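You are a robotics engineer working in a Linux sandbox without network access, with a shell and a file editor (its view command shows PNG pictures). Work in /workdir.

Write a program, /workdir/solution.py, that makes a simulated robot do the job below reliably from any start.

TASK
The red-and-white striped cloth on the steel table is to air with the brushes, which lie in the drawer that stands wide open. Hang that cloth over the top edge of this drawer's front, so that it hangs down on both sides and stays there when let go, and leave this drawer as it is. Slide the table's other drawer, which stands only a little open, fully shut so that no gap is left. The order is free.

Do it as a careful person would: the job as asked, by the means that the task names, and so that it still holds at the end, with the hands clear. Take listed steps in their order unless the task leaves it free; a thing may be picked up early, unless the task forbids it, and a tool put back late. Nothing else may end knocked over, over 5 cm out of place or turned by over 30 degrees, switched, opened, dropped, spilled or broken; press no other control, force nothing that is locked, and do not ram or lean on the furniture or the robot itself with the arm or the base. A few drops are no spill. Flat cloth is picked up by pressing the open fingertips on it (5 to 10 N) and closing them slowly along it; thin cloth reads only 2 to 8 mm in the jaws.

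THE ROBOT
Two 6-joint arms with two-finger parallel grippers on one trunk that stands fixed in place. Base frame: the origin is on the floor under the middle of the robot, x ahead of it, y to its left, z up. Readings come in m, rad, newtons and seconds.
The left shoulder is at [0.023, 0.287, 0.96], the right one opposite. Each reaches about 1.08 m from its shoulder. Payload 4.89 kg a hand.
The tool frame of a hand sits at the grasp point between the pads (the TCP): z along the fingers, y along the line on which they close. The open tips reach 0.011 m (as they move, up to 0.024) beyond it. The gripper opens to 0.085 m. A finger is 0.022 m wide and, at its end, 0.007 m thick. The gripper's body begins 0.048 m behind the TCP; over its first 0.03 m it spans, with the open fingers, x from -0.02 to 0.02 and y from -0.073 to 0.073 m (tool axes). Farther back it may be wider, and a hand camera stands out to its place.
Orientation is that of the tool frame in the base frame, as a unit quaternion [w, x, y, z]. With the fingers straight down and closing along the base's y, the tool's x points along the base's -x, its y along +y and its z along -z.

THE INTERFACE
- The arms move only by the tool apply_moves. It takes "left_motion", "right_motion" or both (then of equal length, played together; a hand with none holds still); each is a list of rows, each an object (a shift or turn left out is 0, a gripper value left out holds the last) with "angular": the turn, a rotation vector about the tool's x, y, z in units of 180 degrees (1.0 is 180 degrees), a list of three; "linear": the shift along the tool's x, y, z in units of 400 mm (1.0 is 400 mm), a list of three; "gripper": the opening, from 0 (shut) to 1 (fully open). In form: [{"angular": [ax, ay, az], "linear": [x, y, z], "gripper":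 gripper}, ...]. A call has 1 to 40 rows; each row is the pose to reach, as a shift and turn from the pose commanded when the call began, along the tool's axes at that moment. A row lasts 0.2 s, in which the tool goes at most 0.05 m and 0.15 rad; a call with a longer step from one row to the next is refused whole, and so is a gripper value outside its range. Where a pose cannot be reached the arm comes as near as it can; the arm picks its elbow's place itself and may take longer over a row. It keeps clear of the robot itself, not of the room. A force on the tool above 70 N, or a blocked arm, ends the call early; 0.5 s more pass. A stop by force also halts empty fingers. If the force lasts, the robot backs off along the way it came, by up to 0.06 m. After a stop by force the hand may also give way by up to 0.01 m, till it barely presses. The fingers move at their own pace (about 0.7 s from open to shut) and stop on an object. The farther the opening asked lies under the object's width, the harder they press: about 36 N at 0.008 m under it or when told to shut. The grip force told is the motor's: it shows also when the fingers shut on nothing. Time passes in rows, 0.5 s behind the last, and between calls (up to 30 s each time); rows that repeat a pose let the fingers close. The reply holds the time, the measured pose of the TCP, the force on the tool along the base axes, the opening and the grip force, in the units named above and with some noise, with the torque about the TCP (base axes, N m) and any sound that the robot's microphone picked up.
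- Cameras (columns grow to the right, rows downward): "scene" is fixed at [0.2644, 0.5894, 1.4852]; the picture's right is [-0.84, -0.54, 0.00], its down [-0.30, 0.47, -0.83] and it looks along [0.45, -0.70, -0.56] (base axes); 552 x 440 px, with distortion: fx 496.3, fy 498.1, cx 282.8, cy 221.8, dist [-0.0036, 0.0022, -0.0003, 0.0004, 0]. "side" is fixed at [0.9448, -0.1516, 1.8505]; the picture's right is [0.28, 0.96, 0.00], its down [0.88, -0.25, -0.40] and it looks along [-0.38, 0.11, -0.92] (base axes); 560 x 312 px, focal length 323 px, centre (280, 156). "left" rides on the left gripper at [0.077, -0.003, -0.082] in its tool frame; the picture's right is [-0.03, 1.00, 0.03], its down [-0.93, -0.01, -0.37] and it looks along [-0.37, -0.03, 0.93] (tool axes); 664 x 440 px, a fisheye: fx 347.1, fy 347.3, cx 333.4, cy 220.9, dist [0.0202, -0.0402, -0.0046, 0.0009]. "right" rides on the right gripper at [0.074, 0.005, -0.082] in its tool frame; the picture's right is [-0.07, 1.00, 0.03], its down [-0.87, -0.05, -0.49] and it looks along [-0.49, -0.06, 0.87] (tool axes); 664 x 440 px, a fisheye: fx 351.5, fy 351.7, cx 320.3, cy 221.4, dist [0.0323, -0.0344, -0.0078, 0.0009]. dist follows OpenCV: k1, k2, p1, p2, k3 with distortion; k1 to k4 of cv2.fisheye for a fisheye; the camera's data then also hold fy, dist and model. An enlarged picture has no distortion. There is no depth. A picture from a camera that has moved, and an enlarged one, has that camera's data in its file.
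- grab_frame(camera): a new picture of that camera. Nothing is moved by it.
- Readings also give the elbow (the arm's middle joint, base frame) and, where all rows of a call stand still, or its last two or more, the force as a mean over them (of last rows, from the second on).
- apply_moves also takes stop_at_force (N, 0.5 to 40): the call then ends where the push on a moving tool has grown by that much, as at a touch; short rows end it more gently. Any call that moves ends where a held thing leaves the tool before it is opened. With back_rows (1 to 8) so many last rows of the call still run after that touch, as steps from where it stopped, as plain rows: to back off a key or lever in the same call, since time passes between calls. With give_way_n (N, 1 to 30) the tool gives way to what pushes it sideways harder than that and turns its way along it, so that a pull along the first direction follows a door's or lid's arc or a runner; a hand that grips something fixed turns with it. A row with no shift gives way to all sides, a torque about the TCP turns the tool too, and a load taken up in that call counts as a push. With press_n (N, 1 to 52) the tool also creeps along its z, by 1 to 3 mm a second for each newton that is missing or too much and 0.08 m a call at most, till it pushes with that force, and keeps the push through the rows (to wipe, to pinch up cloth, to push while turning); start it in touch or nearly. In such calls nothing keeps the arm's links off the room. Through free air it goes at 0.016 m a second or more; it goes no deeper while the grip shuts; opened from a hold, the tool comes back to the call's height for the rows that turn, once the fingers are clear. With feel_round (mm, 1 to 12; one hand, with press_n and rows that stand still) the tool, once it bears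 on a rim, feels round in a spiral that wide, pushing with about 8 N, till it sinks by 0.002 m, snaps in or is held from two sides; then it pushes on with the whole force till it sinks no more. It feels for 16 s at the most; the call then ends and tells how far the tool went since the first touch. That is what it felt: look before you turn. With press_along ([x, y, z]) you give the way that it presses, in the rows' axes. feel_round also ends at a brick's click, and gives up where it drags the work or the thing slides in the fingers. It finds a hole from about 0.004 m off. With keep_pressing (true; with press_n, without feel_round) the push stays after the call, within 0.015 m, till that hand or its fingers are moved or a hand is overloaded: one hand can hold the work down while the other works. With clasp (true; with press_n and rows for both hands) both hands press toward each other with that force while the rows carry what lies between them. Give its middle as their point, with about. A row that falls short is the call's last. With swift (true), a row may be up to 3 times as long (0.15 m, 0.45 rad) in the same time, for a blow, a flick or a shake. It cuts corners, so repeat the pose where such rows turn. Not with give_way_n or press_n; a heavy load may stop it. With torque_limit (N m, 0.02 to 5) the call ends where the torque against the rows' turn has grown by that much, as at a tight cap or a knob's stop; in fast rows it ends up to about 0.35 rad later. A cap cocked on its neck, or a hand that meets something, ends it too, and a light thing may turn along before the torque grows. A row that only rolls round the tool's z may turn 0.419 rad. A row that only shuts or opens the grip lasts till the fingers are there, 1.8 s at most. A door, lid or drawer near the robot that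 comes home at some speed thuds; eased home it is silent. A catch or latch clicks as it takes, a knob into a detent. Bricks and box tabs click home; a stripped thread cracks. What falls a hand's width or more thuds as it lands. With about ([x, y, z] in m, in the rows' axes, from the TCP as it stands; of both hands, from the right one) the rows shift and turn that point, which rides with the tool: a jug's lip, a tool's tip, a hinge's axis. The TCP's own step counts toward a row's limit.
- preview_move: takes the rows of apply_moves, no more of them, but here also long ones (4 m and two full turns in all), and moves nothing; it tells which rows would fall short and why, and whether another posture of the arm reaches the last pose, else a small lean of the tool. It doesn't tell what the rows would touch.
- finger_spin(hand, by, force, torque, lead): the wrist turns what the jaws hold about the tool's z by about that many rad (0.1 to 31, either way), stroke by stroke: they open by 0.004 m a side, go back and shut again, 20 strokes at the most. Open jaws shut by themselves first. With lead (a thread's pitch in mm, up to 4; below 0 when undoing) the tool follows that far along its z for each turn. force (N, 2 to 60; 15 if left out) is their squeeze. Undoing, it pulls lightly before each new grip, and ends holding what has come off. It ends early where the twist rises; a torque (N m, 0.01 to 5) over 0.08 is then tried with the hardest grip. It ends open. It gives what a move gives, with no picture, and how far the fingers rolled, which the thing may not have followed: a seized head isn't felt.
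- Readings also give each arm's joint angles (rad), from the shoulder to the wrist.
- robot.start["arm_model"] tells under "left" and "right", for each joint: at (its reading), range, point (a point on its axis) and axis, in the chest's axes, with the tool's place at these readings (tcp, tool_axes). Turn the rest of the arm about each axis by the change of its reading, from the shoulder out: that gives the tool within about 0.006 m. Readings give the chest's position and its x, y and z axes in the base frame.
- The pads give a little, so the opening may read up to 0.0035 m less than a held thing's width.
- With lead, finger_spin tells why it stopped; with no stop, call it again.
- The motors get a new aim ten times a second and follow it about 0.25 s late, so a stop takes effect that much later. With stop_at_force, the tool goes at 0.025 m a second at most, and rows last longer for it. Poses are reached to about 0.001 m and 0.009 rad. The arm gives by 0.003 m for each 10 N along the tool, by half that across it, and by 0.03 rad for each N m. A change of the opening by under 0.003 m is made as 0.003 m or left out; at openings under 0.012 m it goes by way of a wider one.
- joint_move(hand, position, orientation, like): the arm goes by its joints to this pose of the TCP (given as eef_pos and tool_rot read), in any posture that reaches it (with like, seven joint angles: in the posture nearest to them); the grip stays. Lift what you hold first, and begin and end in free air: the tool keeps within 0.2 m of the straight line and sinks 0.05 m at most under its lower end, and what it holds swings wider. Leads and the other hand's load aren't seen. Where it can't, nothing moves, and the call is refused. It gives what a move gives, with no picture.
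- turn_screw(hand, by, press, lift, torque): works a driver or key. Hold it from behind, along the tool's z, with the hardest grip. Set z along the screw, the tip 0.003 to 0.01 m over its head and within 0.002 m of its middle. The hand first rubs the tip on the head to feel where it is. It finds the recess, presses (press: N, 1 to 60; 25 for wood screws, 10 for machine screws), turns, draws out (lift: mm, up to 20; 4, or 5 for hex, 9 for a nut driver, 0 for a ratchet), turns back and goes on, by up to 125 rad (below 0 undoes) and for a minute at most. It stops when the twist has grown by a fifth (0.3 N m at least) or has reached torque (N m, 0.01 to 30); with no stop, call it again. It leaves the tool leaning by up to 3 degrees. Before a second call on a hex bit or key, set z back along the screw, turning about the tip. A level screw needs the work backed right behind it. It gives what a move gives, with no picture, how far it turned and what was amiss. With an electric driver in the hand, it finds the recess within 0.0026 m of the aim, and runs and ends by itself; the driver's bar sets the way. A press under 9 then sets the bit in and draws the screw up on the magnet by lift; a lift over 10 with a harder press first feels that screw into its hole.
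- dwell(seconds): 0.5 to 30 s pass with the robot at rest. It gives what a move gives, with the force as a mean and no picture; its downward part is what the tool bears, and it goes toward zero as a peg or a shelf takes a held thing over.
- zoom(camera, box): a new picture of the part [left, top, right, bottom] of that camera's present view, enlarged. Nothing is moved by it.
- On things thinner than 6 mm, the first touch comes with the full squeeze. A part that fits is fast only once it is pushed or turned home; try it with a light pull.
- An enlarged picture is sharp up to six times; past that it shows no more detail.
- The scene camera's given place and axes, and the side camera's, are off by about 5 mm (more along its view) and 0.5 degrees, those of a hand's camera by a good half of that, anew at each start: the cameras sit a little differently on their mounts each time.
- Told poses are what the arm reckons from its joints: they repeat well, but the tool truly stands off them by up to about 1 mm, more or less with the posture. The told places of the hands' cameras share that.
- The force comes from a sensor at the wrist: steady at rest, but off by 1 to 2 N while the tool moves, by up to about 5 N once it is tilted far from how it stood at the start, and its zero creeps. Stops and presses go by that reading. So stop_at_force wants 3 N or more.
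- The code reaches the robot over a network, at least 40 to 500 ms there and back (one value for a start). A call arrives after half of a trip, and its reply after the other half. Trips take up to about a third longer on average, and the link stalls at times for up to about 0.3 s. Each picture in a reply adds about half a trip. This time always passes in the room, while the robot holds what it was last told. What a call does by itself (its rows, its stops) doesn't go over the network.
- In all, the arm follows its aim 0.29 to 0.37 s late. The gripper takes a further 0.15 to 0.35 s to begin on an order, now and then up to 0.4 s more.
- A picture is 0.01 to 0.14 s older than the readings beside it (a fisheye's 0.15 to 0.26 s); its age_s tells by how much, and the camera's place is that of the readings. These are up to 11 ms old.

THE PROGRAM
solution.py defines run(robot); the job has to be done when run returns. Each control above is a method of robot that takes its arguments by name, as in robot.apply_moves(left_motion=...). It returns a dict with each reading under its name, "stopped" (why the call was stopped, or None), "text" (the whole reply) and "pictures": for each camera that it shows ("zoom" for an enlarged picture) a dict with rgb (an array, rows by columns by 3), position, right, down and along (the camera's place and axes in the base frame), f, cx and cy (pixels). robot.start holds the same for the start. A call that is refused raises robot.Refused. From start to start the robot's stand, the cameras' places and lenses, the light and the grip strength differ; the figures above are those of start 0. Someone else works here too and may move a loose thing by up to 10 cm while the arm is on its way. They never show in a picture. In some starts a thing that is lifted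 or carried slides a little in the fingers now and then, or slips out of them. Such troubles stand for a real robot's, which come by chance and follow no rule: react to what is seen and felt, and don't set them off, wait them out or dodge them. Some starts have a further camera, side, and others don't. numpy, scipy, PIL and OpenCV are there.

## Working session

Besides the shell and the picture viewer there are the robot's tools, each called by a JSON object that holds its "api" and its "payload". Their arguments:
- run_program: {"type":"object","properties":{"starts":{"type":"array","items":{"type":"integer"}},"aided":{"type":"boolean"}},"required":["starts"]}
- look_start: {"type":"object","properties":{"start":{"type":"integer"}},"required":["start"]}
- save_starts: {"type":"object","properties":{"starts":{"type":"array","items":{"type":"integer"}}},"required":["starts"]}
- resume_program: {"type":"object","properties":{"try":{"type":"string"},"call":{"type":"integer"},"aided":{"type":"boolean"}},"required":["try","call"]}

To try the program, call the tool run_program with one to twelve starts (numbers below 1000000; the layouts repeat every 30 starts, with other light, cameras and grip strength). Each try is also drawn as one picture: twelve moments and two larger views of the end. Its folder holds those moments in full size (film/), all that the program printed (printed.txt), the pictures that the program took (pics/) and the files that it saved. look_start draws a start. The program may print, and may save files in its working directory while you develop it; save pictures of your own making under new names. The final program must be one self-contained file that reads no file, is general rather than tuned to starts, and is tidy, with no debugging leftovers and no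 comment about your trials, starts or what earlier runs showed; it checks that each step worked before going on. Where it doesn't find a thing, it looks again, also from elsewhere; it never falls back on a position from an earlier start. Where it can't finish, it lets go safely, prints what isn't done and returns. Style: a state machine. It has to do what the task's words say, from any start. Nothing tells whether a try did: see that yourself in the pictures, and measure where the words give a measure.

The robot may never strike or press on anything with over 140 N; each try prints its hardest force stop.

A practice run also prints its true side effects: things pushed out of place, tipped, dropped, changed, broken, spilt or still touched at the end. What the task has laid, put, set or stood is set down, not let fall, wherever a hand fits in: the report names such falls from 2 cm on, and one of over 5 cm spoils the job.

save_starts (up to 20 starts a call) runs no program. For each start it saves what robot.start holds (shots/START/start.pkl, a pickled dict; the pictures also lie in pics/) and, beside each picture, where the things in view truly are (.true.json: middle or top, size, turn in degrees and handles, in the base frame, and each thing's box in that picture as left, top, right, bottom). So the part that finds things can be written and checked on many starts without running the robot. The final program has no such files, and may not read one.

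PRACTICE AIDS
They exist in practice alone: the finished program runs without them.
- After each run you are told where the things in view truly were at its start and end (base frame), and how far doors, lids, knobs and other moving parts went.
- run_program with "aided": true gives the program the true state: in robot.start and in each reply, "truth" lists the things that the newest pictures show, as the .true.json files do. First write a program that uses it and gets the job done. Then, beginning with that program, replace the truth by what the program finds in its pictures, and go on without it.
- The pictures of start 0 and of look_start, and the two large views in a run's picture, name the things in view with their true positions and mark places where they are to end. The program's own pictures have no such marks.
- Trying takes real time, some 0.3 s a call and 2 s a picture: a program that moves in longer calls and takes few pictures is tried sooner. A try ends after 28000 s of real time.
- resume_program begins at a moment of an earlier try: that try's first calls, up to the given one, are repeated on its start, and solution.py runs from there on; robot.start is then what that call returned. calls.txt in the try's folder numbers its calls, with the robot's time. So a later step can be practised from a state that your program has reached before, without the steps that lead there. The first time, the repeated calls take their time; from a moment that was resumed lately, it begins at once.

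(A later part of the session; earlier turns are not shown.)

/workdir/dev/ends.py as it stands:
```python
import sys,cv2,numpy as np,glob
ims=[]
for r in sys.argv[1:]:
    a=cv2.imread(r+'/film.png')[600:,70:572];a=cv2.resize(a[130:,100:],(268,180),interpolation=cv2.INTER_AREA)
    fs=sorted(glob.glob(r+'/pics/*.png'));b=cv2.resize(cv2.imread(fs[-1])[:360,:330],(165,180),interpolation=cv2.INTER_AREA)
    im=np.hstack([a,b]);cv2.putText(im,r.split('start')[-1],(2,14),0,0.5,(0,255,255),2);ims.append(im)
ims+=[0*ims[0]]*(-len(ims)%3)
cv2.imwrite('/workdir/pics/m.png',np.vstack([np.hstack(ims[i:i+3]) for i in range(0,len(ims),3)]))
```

View /workdir/pics/m.png

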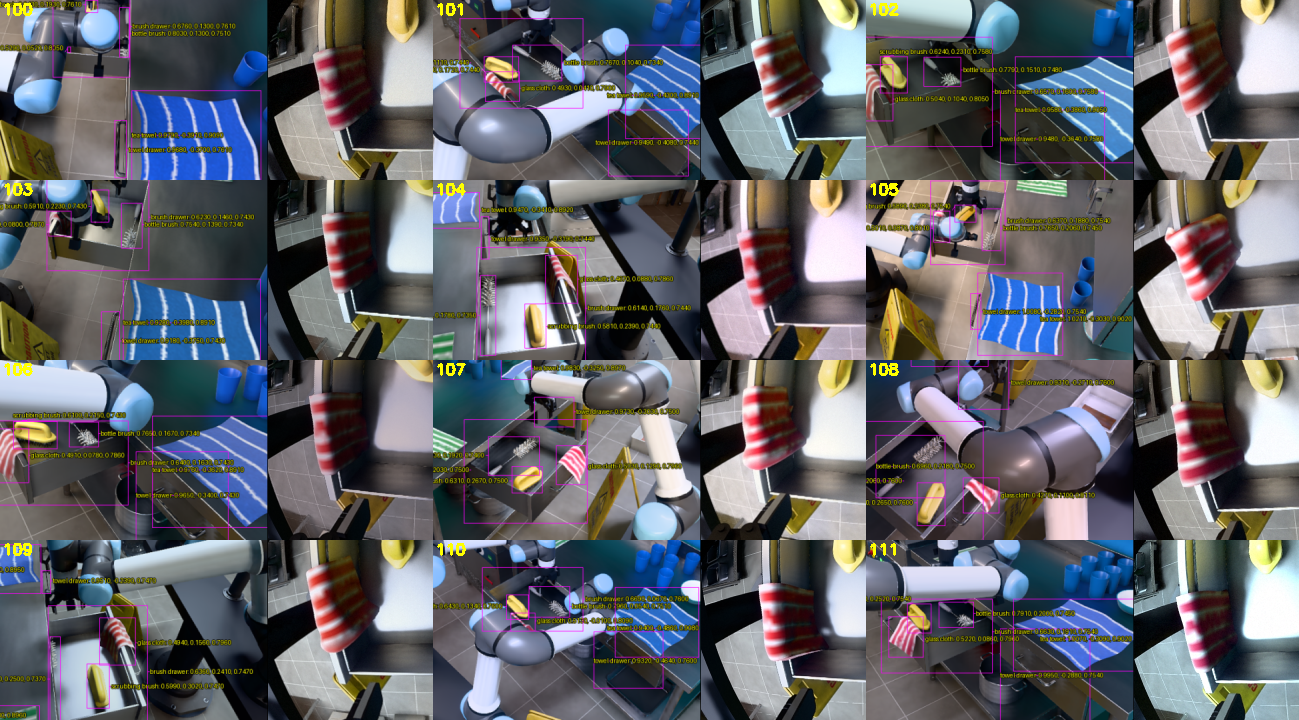

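View /workdir/runs/019_start108/film.png

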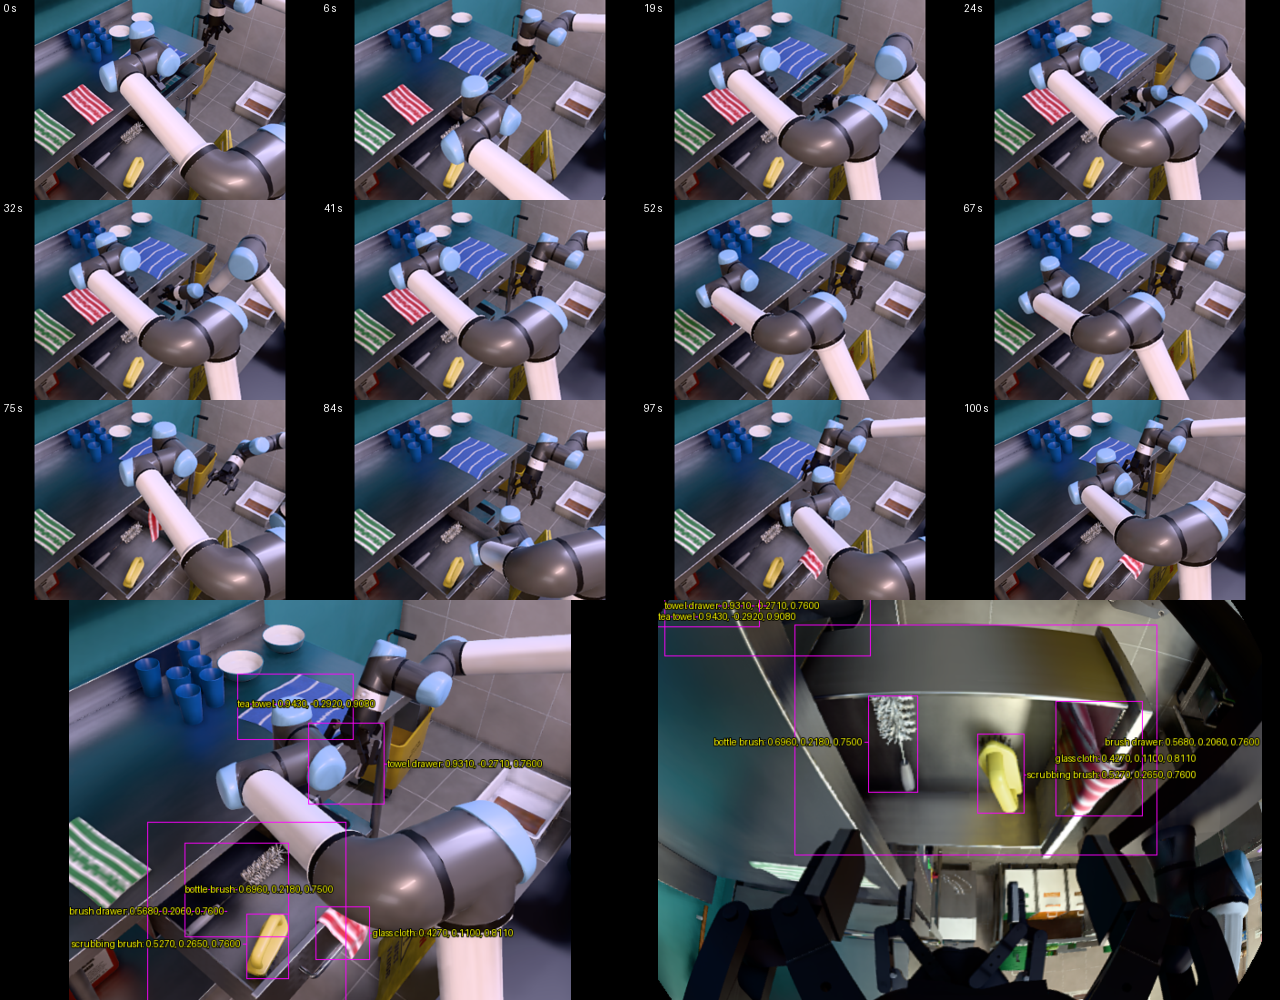

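{"api": "run_program", "payload": {"starts": [112,113,114,115,116,117,118,119,120,121,122,123]}}

```text
start 112: the program ran to its end; ended at 98 s after 43 calls; force stops 0; side effects: none; picture: runs/020_start112/film.png
truly, at the start (base frame, m): towel drawer middle [0.967, -0.097, 0.748], slid to 0.1 (shut 0.0, open 0.336); glass cloth middle [0.723, 0.354, 0.897], its own corners [[0.576, 0.331, 0.896], [0.58, 0.326, 0.898], [0.795, 0.473, 0.898], [0.795, 0.476, 0.896]], 56% lying open; glass cloth middle [0.583, 0.537, 0.897], its own corners [[0.441, 0.494, 0.896], [0.446, 0.49, 0.898], [0.638, 0.665, 0.898], [0.637, 0.668, 0.896]], 56% lying open; bottle brush middle [0.574, 0.219, 0.738], turned -54.0 degrees
truly, at the end (base frame, m): towel drawer middle [1.044, -0.033, 0.748], slid to -0.0 (shut 0.0, open 0.336); glass cloth middle [0.415, -0.023, 0.79], its own corners [[0.326, -0.015, 0.753], [0.326, -0.016, 0.757], [0.399, 0.035, 0.719], [0.397, 0.034, 0.718]], 20% lying open; brush drawer middle [0.47, 0.14, 0.748], slid to 0.33 (shut 0.0, open 0.336); scrubbing brush middle [0.417, 0.162, 0.748], turned -55.0 degrees; bottle brush middle [0.574, 0.219, 0.738], turned -54.0 degrees; tea towel middle [1.066, -0.043, 0.896], its own corners [[0.835, -0.033, 0.896], [1.043, -0.257, 0.896], [1.276, -0.056, 0.896], [1.068, 0.168, 0.896]], 100% lying open
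truly, parts that move: towel drawer slides from 0 (shut) to 336 (open) mm: 100 at the start, -0 to 100 on the way, -0 at the end; brush drawer slides from 0 (shut) to 336 (open) mm: 330 at the start, 330 to 330 on the way, 330 at the end
state: find_table
state: survey
state: shut_drawer
state: find_cloth
state: approach
state: pinch
state: lift
state: drape
state: release
state: check_hang
state: withdraw
done

start 113: the program ran to its end; ended at 88 s after 42 calls; force stops 0; side effects: none; picture: runs/020_start113/film.png
truly, at the start (base frame, m): towel drawer middle [0.821, -0.329, 0.749], slid to 0.1 (shut 0.0, open 0.336); glass cloth middle [0.912, 0.175, 0.898], its own corners [[0.783, 0.249, 0.897], [0.783, 0.243, 0.899], [1.043, 0.223, 0.899], [1.044, 0.226, 0.897]], 56% lying open; brush drawer middle [0.581, 0.166, 0.749], slid to 0.33 (shut 0.0, open 0.336); scrubbing brush middle [0.554, 0.235, 0.749], turned -62.0 degrees; tea towel middle [0.933, -0.349, 0.897], its own corners [[0.758, -0.197, 0.897], [0.781, -0.501, 0.897], [1.088, -0.49, 0.897], [1.066, -0.186, 0.897]], 100% lying open; bottle brush middle [0.703, 0.167, 0.74], turned -83.0 degrees
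truly, at the end (base frame, m): towel drawer middle [0.921, -0.327, 0.749], slid to 0.0 (shut 0.0, open 0.336); glass cloth middle [0.438, 0.06, 0.799], its own corners [[0.38, 0.138, 0.775], [0.376, 0.133, 0.754], [0.467, 0.106, 0.726], [0.46, 0.063, 0.713]], 23% lying open; brush drawer middle [0.581, 0.166, 0.749], slid to 0.33 (shut 0.0, open 0.336); bottle brush middle [0.703, 0.167, 0.74], turned -83.0 degrees; scrubbing brush middle [0.554, 0.235, 0.749], turned -62.0 degrees; tea towel middle [0.933, -0.349, 0.897], its own corners [[0.758, -0.197, 0.897], [0.781, -0.501, 0.897], [1.088, -0.49, 0.897], [1.066, -0.186, 0.897]], 100% lying open
truly, parts that move: towel drawer slides from 0 (shut) to 336 (open) mm: 100 at the start, -0 to 100 on the way, 0 at the end; brush drawer slides from 0 (shut) to 336 (open) mm: 330 at the start, 330 to 330 on the way, 330 at the end
state: find_table
state: survey
state: shut_drawer
state: find_cloth
state: approach
state: pinch
state: lift
state: drape
state: release
state: check_hang
state: withdraw
done

start 114: the program ran to its end; ended at 99 s after 42 calls; force stops 0; side effects: none; picture: runs/020_start114/film.png
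truly, at the start (base frame, m): towel drawer middle [0.848, -0.359, 0.753], slid to 0.1 (shut 0.0, open 0.336); glass cloth middle [0.99, 0.134, 0.901], its own corners [[0.87, 0.22, 0.9], [0.87, 0.214, 0.902], [1.125, 0.168, 0.902], [1.127, 0.17, 0.9]], 56% lying open; brush drawer middle [0.661, 0.158, 0.753], slid to 0.33 (shut 0.0, open 0.336); scrubbing brush middle [0.643, 0.224, 0.753], turned -143.0 degrees
truly, at the end (base frame, m): towel drawer middle [0.948, -0.367, 0.753], slid to -0.0 (shut 0.0, open 0.336); glass cloth middle [0.514, 0.085, 0.797], its own corners [[0.454, 0.13, 0.781], [0.446, 0.139, 0.76], [0.539, 0.176, 0.733], [0.537, 0.113, 0.711]], 25% lying open; brush drawer middle [0.661, 0.158, 0.753], slid to 0.33 (shut 0.0, open 0.336); scrubbing brush middle [0.643, 0.224, 0.753], turned -143.0 degrees; bottle brush middle [0.792, 0.151, 0.743], turned -96.0 degrees; tea towel middle [0.957, -0.39, 0.9], its own corners [[0.8, -0.221, 0.9], [0.791, -0.526, 0.9], [1.098, -0.546, 0.9], [1.107, -0.241, 0.9]], 100% lying open
truly, parts that move: towel drawer slides from 0 (shut) to 336 (open) mm: 100 at the start, -0 to 100 on the way, -0 at the end; brush drawer slides from 0 (shut) to 336 (open) mm: 330 at the start, 330 to 330 on the way, 330 at the end
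state: find_table
state: survey
state: shut_drawer
state: find_cloth
state: approach
state: pinch
state: lift
state: drape
state: release
state: check_hang
state: withdraw
done

start 115: the program ran to its end; ended at 93 s after 42 calls; force stops 0; side effects: none; picture: runs/020_start115/film.png
truly, at the start (base frame, m): towel drawer middle [0.912, -0.297, 0.745], slid to 0.1 (shut 0.0, open 0.336); glass cloth middle [0.971, 0.212, 0.893], its own corners [[0.838, 0.278, 0.893], [0.839, 0.272, 0.894], [1.099, 0.268, 0.894], [1.1, 0.271, 0.893]], 56% lying open; brush drawer middle [0.652, 0.184, 0.745], slid to 0.3196 (shut 0.0, open 0.336); scrubbing brush middle [0.615, 0.244, 0.745], turned -85.0 degrees
truly, at the end (base frame, m): towel drawer middle [1.011, -0.289, 0.745], slid to 0.0 (shut 0.0, open 0.336); glass cloth middle [0.509, 0.081, 0.788], its own corners [[0.447, 0.135, 0.728], [0.438, 0.133, 0.727], [0.535, 0.149, 0.751], [0.532, 0.141, 0.737]], 19% lying open; brush drawer middle [0.652, 0.184, 0.745], slid to 0.3196 (shut 0.0, open 0.336); scrubbing brush middle [0.615, 0.244, 0.745], turned -85.0 degrees; bottle brush middle [0.779, 0.194, 0.735], turned -85.0 degrees; tea towel middle [1.024, -0.309, 0.893], its own corners [[0.841, -0.169, 0.893], [0.882, -0.471, 0.893], [1.189, -0.441, 0.893], [1.147, -0.138, 0.893]], 100% lying open
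truly, parts that move: towel drawer slides from 0 (shut) to 336 (open) mm: 100 at the start, -0 to 100 on the way, 0 at the end; brush drawer slides from 0 (shut) to 336 (open) mm: 319.6 at the start, 319.6 to 319.6 on the way, 319.6 at the end
state: find_table
state: survey
state: shut_drawer
state: find_cloth
state: approach
state: pinch
state: lift
state: drape
state: release
state: check_hang
state: withdraw
done

start 116: the program ran to its end; ended at 100 s after 43 calls; force stops 0; side effects: none; picture: runs/020_start116/film.png
truly, at the start (base frame, m): towel drawer middle [0.839, -0.42, 0.761], slid to 0.1 (shut 0.0, open 0.336); glass cloth middle [0.989, 0.07, 0.91], its own corners [[0.87, 0.159, 0.909], [0.869, 0.152, 0.911], [1.125, 0.102, 0.911], [1.127, 0.105, 0.909]], 56% lying open
truly, at the end (base frame, m): towel drawer middle [0.939, -0.43, 0.761], slid to -0.0 (shut 0.0, open 0.336); glass cloth middle [0.504, 0.026, 0.803], its own corners [[0.454, 0.096, 0.763], [0.45, 0.094, 0.769], [0.534, 0.077, 0.731], [0.532, 0.081, 0.731]], 18% lying open; brush drawer middle [0.66, 0.1, 0.761], slid to 0.33 (shut 0.0, open 0.336); scrubbing brush middle [0.639, 0.165, 0.761], turned -141.0 degrees; bottle brush middle [0.784, 0.09, 0.751], turned -92.0 degrees; tea towel middle [0.948, -0.453, 0.909], its own corners [[0.793, -0.281, 0.909], [0.779, -0.586, 0.909], [1.086, -0.611, 0.909], [1.099, -0.307, 0.909]], 100% lying open
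truly, parts that move: towel drawer slides from 0 (shut) to 336 (open) mm: 100 at the start, -0 to 100 on the way, -0 at the end; brush drawer slides from 0 (shut) to 336 (open) mm: 330 at the start, 330 to 330 on the way, 330 at the end
state: find_table
state: survey
state: shut_drawer
state: find_cloth
state: approach
state: pinch
state: lift
state: drape
state: release
state: check_hang
state: withdraw
done

start 117: the program ran to its end; ended at 100 s after 43 calls; force stops 0; side effects: none; picture: runs/020_start117/film.png
truly, at the start (base frame, m): towel drawer middle [0.863, -0.348, 0.743], slid to 0.1 (shut 0.0, open 0.336); glass cloth middle [0.991, 0.148, 0.892], its own corners [[0.868, 0.231, 0.891], [0.868, 0.225, 0.893], [1.125, 0.186, 0.893], [1.127, 0.189, 0.891]], 56% lying open; tea towel middle [0.973, -0.376, 0.891], its own corners [[0.81, -0.211, 0.891], [0.81, -0.517, 0.891], [1.118, -0.528, 0.891], [1.118, -0.223, 0.891]], 100% lying open; brush drawer middle [0.661, 0.164, 0.743], slid to 0.33 (shut 0.0, open 0.336); scrubbing brush middle [0.633, 0.234, 0.743], turned -58.0 degrees
truly, at the end (base frame, m): towel drawer middle [0.963, -0.354, 0.743], slid to -0.0 (shut 0.0, open 0.336); glass cloth middle [0.503, 0.083, 0.795], its own corners [[0.461, 0.143, 0.748], [0.443, 0.131, 0.715], [0.538, 0.158, 0.752], [0.54, 0.066, 0.721]], 25% lying open; brush drawer middle [0.661, 0.164, 0.743], slid to 0.33 (shut 0.0, open 0.336); scrubbing brush middle [0.633, 0.234, 0.743], turned -58.0 degrees; bottle brush middle [0.786, 0.165, 0.733], turned -94.0 degrees; tea towel middle [0.973, -0.376, 0.891], its own corners [[0.81, -0.211, 0.891], [0.81, -0.517, 0.891], [1.118, -0.528, 0.891], [1.118, -0.223, 0.891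]], 100% lying open
truly, parts that move: towel drawer slides from 0 (shut) to 336 (open) mm: 100 at the start, -0 to 100 on the way, -0 at the end; brush drawer slides from 0 (shut) to 336 (open) mm: 330 at the start, 330 to 330 on the way, 330 at the end
state: find_table
state: survey
state: shut_drawer
state: find_cloth
state: approach
state: pinch
state: lift
state: drape
state: release
state: check_hang
state: withdraw
done

start 118: the program ran to its end; ended at 124 s after 49 calls; force stops 0; side effects: none; picture: runs/020_start118/film.png
truly, at the start (base frame, m): towel drawer middle [0.959, -0.083, 0.761], slid to 0.1 (shut 0.0, open 0.336); glass cloth middle [0.694, 0.356, 0.909], its own corners [[0.549, 0.326, 0.908], [0.553, 0.322, 0.91], [0.761, 0.478, 0.91], [0.76, 0.481, 0.908]], 56% lying open; glass cloth middle [0.546, 0.532, 0.909], its own corners [[0.406, 0.482, 0.908], [0.411, 0.479, 0.91], [0.595, 0.663, 0.91], [0.594, 0.666, 0.908]], 56% lying open; brush drawer middle [0.452, 0.131, 0.761], slid to 0.33 (shut 0.0, open 0.336)
truly, at the end (base frame, m): towel drawer middle [1.033, -0.016, 0.761], slid to -0.0 (shut 0.0, open 0.336); glass cloth middle [0.407, -0.031, 0.814], its own corners [[0.343, -0.048, 0.767], [0.322, -0.028, 0.75], [0.379, 0.018, 0.853], [0.424, 0.011, 0.745]], 21% lying open; brush drawer middle [0.452, 0.131, 0.761], slid to 0.33 (shut 0.0, open 0.336); scrubbing brush middle [0.4, 0.161, 0.761], turned -97.0 degrees; bottle brush middle [0.546, 0.217, 0.751], turned -48.0 degrees; tea towel middle [1.056, -0.024, 0.908], its own corners [[0.825, -0.025, 0.908], [1.043, -0.239, 0.908], [1.266, -0.027, 0.908], [1.049, 0.186, 0.908]], 100% lying open
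truly, parts that move: towel drawer slides from 0 (shut) to 336 (open) mm: 100 at the start, -0 to 100 on the way, -0 at the end; brush drawer slides from 0 (shut) to 336 (open) mm: 330 at the start, 330 to 330 on the way, 330 at the end
state: find_table
state: survey
state: shut_drawer
state: find_cloth
state: approach
state: pinch
state: lift
state: drape
state: drape
state: release
state: check_hang
state: withdraw
done

start 119: the program ran to its end; ended at 99 s after 43 calls; force stops 0; side effects: none; picture: runs/020_start119/film.png
truly, at the start (base frame, m): towel drawer middle [0.818, -0.328, 0.745], slid to 0.1 (shut 0.0, open 0.336); glass cloth middle [0.934, 0.171, 0.893], its own corners [[0.809, 0.251, 0.892], [0.809, 0.245, 0.894], [1.067, 0.213, 0.894], [1.069, 0.215, 0.892]], 56% lying open; brush drawer middle [0.603, 0.179, 0.745], slid to 0.33 (shut 0.0, open 0.336); scrubbing brush middle [0.564, 0.248, 0.745], turned -79.0 degrees; tea towel middle [0.928, -0.353, 0.892], its own corners [[0.762, -0.193, 0.892], [0.769, -0.498, 0.892], [1.077, -0.502, 0.892], [1.07, -0.197, 0.892]], 100% lying open; bottle brush middle [0.726, 0.174, 0.735], turned -88.0 degrees
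truly, at the end (base frame, m): towel drawer middle [0.918, -0.331, 0.745], slid to -0.0 (shut 0.0, open 0.336); glass cloth middle [0.447, 0.108, 0.788], its own corners [[0.395, 0.175, 0.725], [0.393, 0.172, 0.729], [0.482, 0.165, 0.743], [0.481, 0.165, 0.737]], 19% lying open; brush drawer middle [0.603, 0.179, 0.745], slid to 0.33 (shut 0.0, open 0.336); bottle brush middle [0.726, 0.174, 0.735], turned -88.0 degrees; scrubbing brush middle [0.564, 0.248, 0.745], turned -79.0 degrees; tea towel middle [0.928, -0.353, 0.892], its own corners [[0.762, -0.193, 0.892], [0.769, -0.498, 0.892], [1.077, -0.502, 0.892], [1.07, -0.197, 0.892]], 100% lying open
truly, parts that move: towel drawer slides from 0 (shut) to 336 (open) mm: 100 at the start, -0 to 100 on the way, -0 at the end; brush drawer slides from 0 (shut) to 336 (open) mm: 330 at the start, 330 to 330 on the way, 330 at the end
state: find_table
state: survey
state: shut_drawer
state: find_cloth
state: approach
state: pinch
state: lift
state: drape
state: release
state: check_hang
state: withdraw
done

start 120: the program ran to its end; ended at 95 s after 43 calls; force stops 0; side effects: none; picture: runs/020_start120/film.png
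truly, at the start (base frame, m): towel drawer middle [0.873, -0.381, 0.754], slid to 0.1 (shut 0.0, open 0.336); glass cloth middle [0.982, 0.12, 0.902], its own corners [[0.856, 0.198, 0.901], [0.856, 0.192, 0.903], [1.114, 0.163, 0.903], [1.116, 0.166, 0.901]], 56% lying open; scrubbing brush middle [0.625, 0.195, 0.754], turned -38.0 degrees; brush drawer middle [0.651, 0.123, 0.754], slid to 0.33 (shut 0.0, open 0.336); tea towel middle [0.984, -0.404, 0.901], its own corners [[0.815, -0.246, 0.901], [0.827, -0.552, 0.901], [1.135, -0.551, 0.901], [1.123, -0.246, 0.901]], 100% lying open; bottle brush middle [0.77, 0.125, 0.744], turned -90.0 degrees
truly, at the end (base frame, m): towel drawer middle [0.973, -0.382, 0.754], slid to -0.0 (shut 0.0, open 0.336); glass cloth middle [0.497, 0.05, 0.797], its own corners [[0.437, 0.112, 0.738], [0.432, 0.102, 0.73], [0.531, 0.118, 0.764], [0.532, 0.107, 0.746]], 21% lying open; brush drawer middle [0.651, 0.123, 0.754], slid to 0.33 (shut 0.0, open 0.336); bottle brush middle [0.77, 0.125, 0.744], turned -90.0 degrees; scrubbing brush middle [0.625, 0.195, 0.754], turned -38.0 degrees; tea towel middle [0.984, -0.404, 0.901], its own corners [[0.815, -0.246, 0.901], [0.827, -0.552, 0.901], [1.135, -0.551, 0.901], [1.123, -0.246, 0.901]], 100% lying open
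truly, parts that move: towel drawer slides from 0 (shut) to 336 (open) mm: 100 at the start, -0 to 100 on the way, -0 at the end; brush drawer slides from 0 (shut) to 336 (open) mm: 330 at the start, 330 to 330 on the way, 330 at the end
state: find_table
state: survey
state: shut_drawer
state: find_cloth
state: approach
state: pinch
state: lift
state: drape
state: release
state: check_hang
state: withdraw
done

start 121: the program ran to its end; ended at 124 s after 50 calls; force stops 0; side effects: none; picture: runs/020_start121/film.png
truly, at the start (base frame, m): towel drawer middle [0.912, -0.273, 0.747], slid to 0.1 (shut 0.0, open 0.336); glass cloth middle [0.968, 0.237, 0.895], its own corners [[0.835, 0.302, 0.894], [0.836, 0.295, 0.896], [1.096, 0.294, 0.896], [1.097, 0.296, 0.894]], 56% lying open; brush drawer middle [0.639, 0.206, 0.747], slid to 0.33 (shut 0.0, open 0.336); scrubbing brush middle [0.593, 0.277, 0.747], turned -90.0 degrees; bottle brush middle [0.76, 0.216, 0.737], turned -88.0 degrees
truly, at the end (base frame, m): towel drawer middle [1.011, -0.264, 0.747], slid to 0.0 (shut 0.0, open 0.336); glass cloth middle [0.495, 0.114, 0.79], its own corners [[0.429, 0.167, 0.73], [0.429, 0.153, 0.715], [0.521, 0.184, 0.761], [0.528, 0.172, 0.739]], 22% lying open; brush drawer middle [0.639, 0.206, 0.747], slid to 0.33 (shut 0.0, open 0.336); bottle brush middle [0.76, 0.216, 0.737], turned -88.0 degrees; scrubbing brush middle [0.593, 0.277, 0.747], turned -90.0 degrees; tea towel middle [1.024, -0.285, 0.894], its own corners [[0.84, -0.145, 0.894], [0.883, -0.447, 0.894], [1.189, -0.415, 0.894], [1.147, -0.113, 0.894]], 100% lying open
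truly, parts that move: towel drawer slides from 0 (shut) to 336 (open) mm: 100 at the start, -0 to 100 on the way, 0 at the end; brush drawer slides from 0 (shut) to 336 (open) mm: 330 at the start, 330 to 330 on the way, 330 at the end
state: find_table
state: survey
state: shut_drawer
state: find_cloth
state: approach
state: pinch
state: lift
state: drape
state: drape
state: release
state: check_hang
state: withdraw
done

start 122: the program ran to its end; ended at 90 s after 42 calls; force stops 0; side effects: none; picture: runs/020_start122/film.png
truly, at the start (base frame, m): towel drawer middle [0.854, -0.349, 0.759], slid to 0.1 (shut 0.0, open 0.336); glass cloth middle [0.993, 0.144, 0.908], its own corners [[0.871, 0.23, 0.907], [0.871, 0.223, 0.909], [1.127, 0.179, 0.909], [1.129, 0.182, 0.907]], 56% lying open; scrubbing brush middle [0.667, 0.23, 0.759], turned -94.0 degrees; brush drawer middle [0.694, 0.164, 0.759], slid to 0.2987 (shut 0.0, open 0.336); bottle brush middle [0.821, 0.155, 0.75], turned -94.0 degrees
truly, at the end (base frame, m): towel drawer middle [0.954, -0.357, 0.759], slid to -0.0 (shut 0.0, open 0.336); glass cloth middle [0.54, 0.09, 0.802], its own corners [[0.487, 0.159, 0.762], [0.486, 0.158, 0.767], [0.569, 0.142, 0.729], [0.568, 0.145, 0.729]], 18% lying open; brush drawer middle [0.694, 0.164, 0.759], slid to 0.2987 (shut 0.0, open 0.336); scrubbing brush middle [0.667, 0.23, 0.759], turned -94.0 degrees; bottle brush middle [0.821, 0.155, 0.75], turned -94.0 degrees; tea towel middle [0.963, -0.379, 0.907], its own corners [[0.804, -0.212, 0.907], [0.797, -0.517, 0.907], [1.105, -0.535, 0.907], [1.111, -0.23, 0.907]], 100% lying open
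truly, parts that move: towel drawer slides from 0 (shut) to 336 (open) mm: 100 at the start, -0 to 100 on the way, -0 at the end; brush drawer slides from 0 (shut) to 336 (open) mm: 298.7 at the start, 298.7 to 298.7 on the way, 298.7 at the end
state: find_table
state: survey
state: shut_drawer
state: find_cloth
state: approach
state: pinch
state: lift
state: drape
state: release
state: check_hang
state: withdraw
done

start 123: the program ran to its end; ended at 97 s after 43 calls; force stops 0; side effects: none; picture: runs/020_start123/film.png
truly, at the start (base frame, m): towel drawer middle [0.778, -0.395, 0.751], slid to 0.1 (shut 0.0, open 0.336); glass cloth middle [0.923, 0.097, 0.899], its own corners [[0.802, 0.184, 0.899], [0.802, 0.177, 0.9], [1.058, 0.13, 0.9], [1.06, 0.133, 0.899]], 56% lying open; brush drawer middle [0.609, 0.122, 0.751], slid to 0.3137 (shut 0.0, open 0.336)
truly, at the end (base frame, m): towel drawer middle [0.878, -0.404, 0.751], slid to 0.0 (shut 0.0, open 0.336); glass cloth middle [0.46, 0.04, 0.797], its own corners [[0.408, 0.11, 0.775], [0.401, 0.104, 0.764], [0.497, 0.101, 0.721], [0.49, 0.061, 0.71]], 22% lying open; brush drawer middle [0.609, 0.122, 0.751], slid to 0.3137 (shut 0.0, open 0.336); scrubbing brush middle [0.583, 0.188, 0.751], turned -95.0 degrees; bottle brush middle [0.737, 0.11, 0.741], turned -95.0 degrees; tea towel middle [0.887, -0.427, 0.899], its own corners [[0.73, -0.257, 0.899], [0.72, -0.562, 0.899], [1.027, -0.584, 0.899], [1.037, -0.279, 0.899]], 100% lying open
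truly, parts that move: towel drawer slides from 0 (shut) to 336 (open) mm: 100 at the start, -0 to 100 on the way, 0 at the end; brush drawer slides from 0 (shut) to 336 (open) mm: 313.7 at the start, 313.7 to 313.7 on the way, 313.7 at the end
state: find_table
state: survey
state: shut_drawer
state: find_cloth
state: approach
state: pinch
state: lift
state: drape
state: release
state: check_hang
state: withdraw
done
```

```bash
cd /workdir && python dev/ends.py runs/020_* && cp pics/m.png pics/ends020.png && cat dev/pics.py && ls runs/020_start118/pics/*.png runs/020_start121/pics/*.png | xargs -n1 basename | tr '\n' ' '
```

```text
import sys,glob,cv2,numpy as np
# pics.py cols width run:first:last ...
cols,W=int(sys.argv[1]),int(sys.argv[2]);ims=[]
for a in sys.argv[3:]:
    r,i,j=a.split(':');fs=sorted(glob.glob(f'/workdir/runs/{r}/pics/*.png'))
    for k,f in list(enumerate(fs))[int(i):int(j)]:
        im=cv2.resize(cv2.imread(f),(W,int(W*0.665)),interpolation=cv2.INTER_AREA);cv2.putText(im,f'{r[9:]} #{k} '+f.split('/')[-1][:-4],(2,12),0,0.42,(0,255,255));ims.append(im)
ims+=[0*ims[0]]*(-len(ims)%cols)
cv2.imwrite('/workdir/pics/m.png',np.vstack([np.hstack(ims[i:i+cols]) for i in range(0,len(ims),cols)]))
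000_left.png 000_right.png 000_scene.png 000_side.png 002_right.png 005_left.png 008_left.png 010_left.png 021_left.png 023_left.png 026_left.png 030_left.png 039_right.png 044_right.png 046_right.png 053_right.png 055_right.png 060_left.png 063_left.png 065_left.png 000_left.png 000_right.png 000_scene.png 000_side.png 002_right.png 005_left.png 007_left.png 010_left.png 023_left.png 025_left.png 027_left.png 031_left.png 040_right.png 045_right.png 047_right.png 055_right.png 057_right.png 062_left.png 065_left.png 067_left.png 
```

View /workdir/pics/ends020.png

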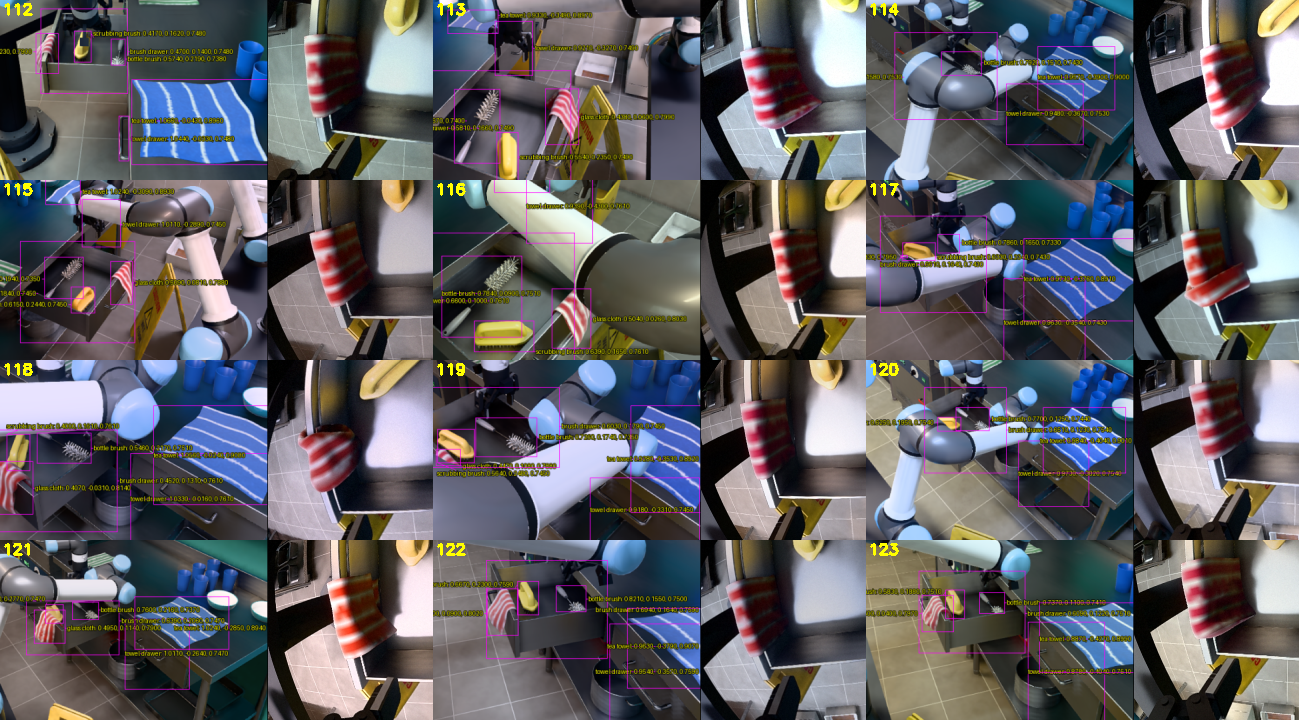

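```bash
cd /workdir && python dev/pics.py 4 400 020_start118:12:20 020_start121:12:20
```

```text
(no output)
```

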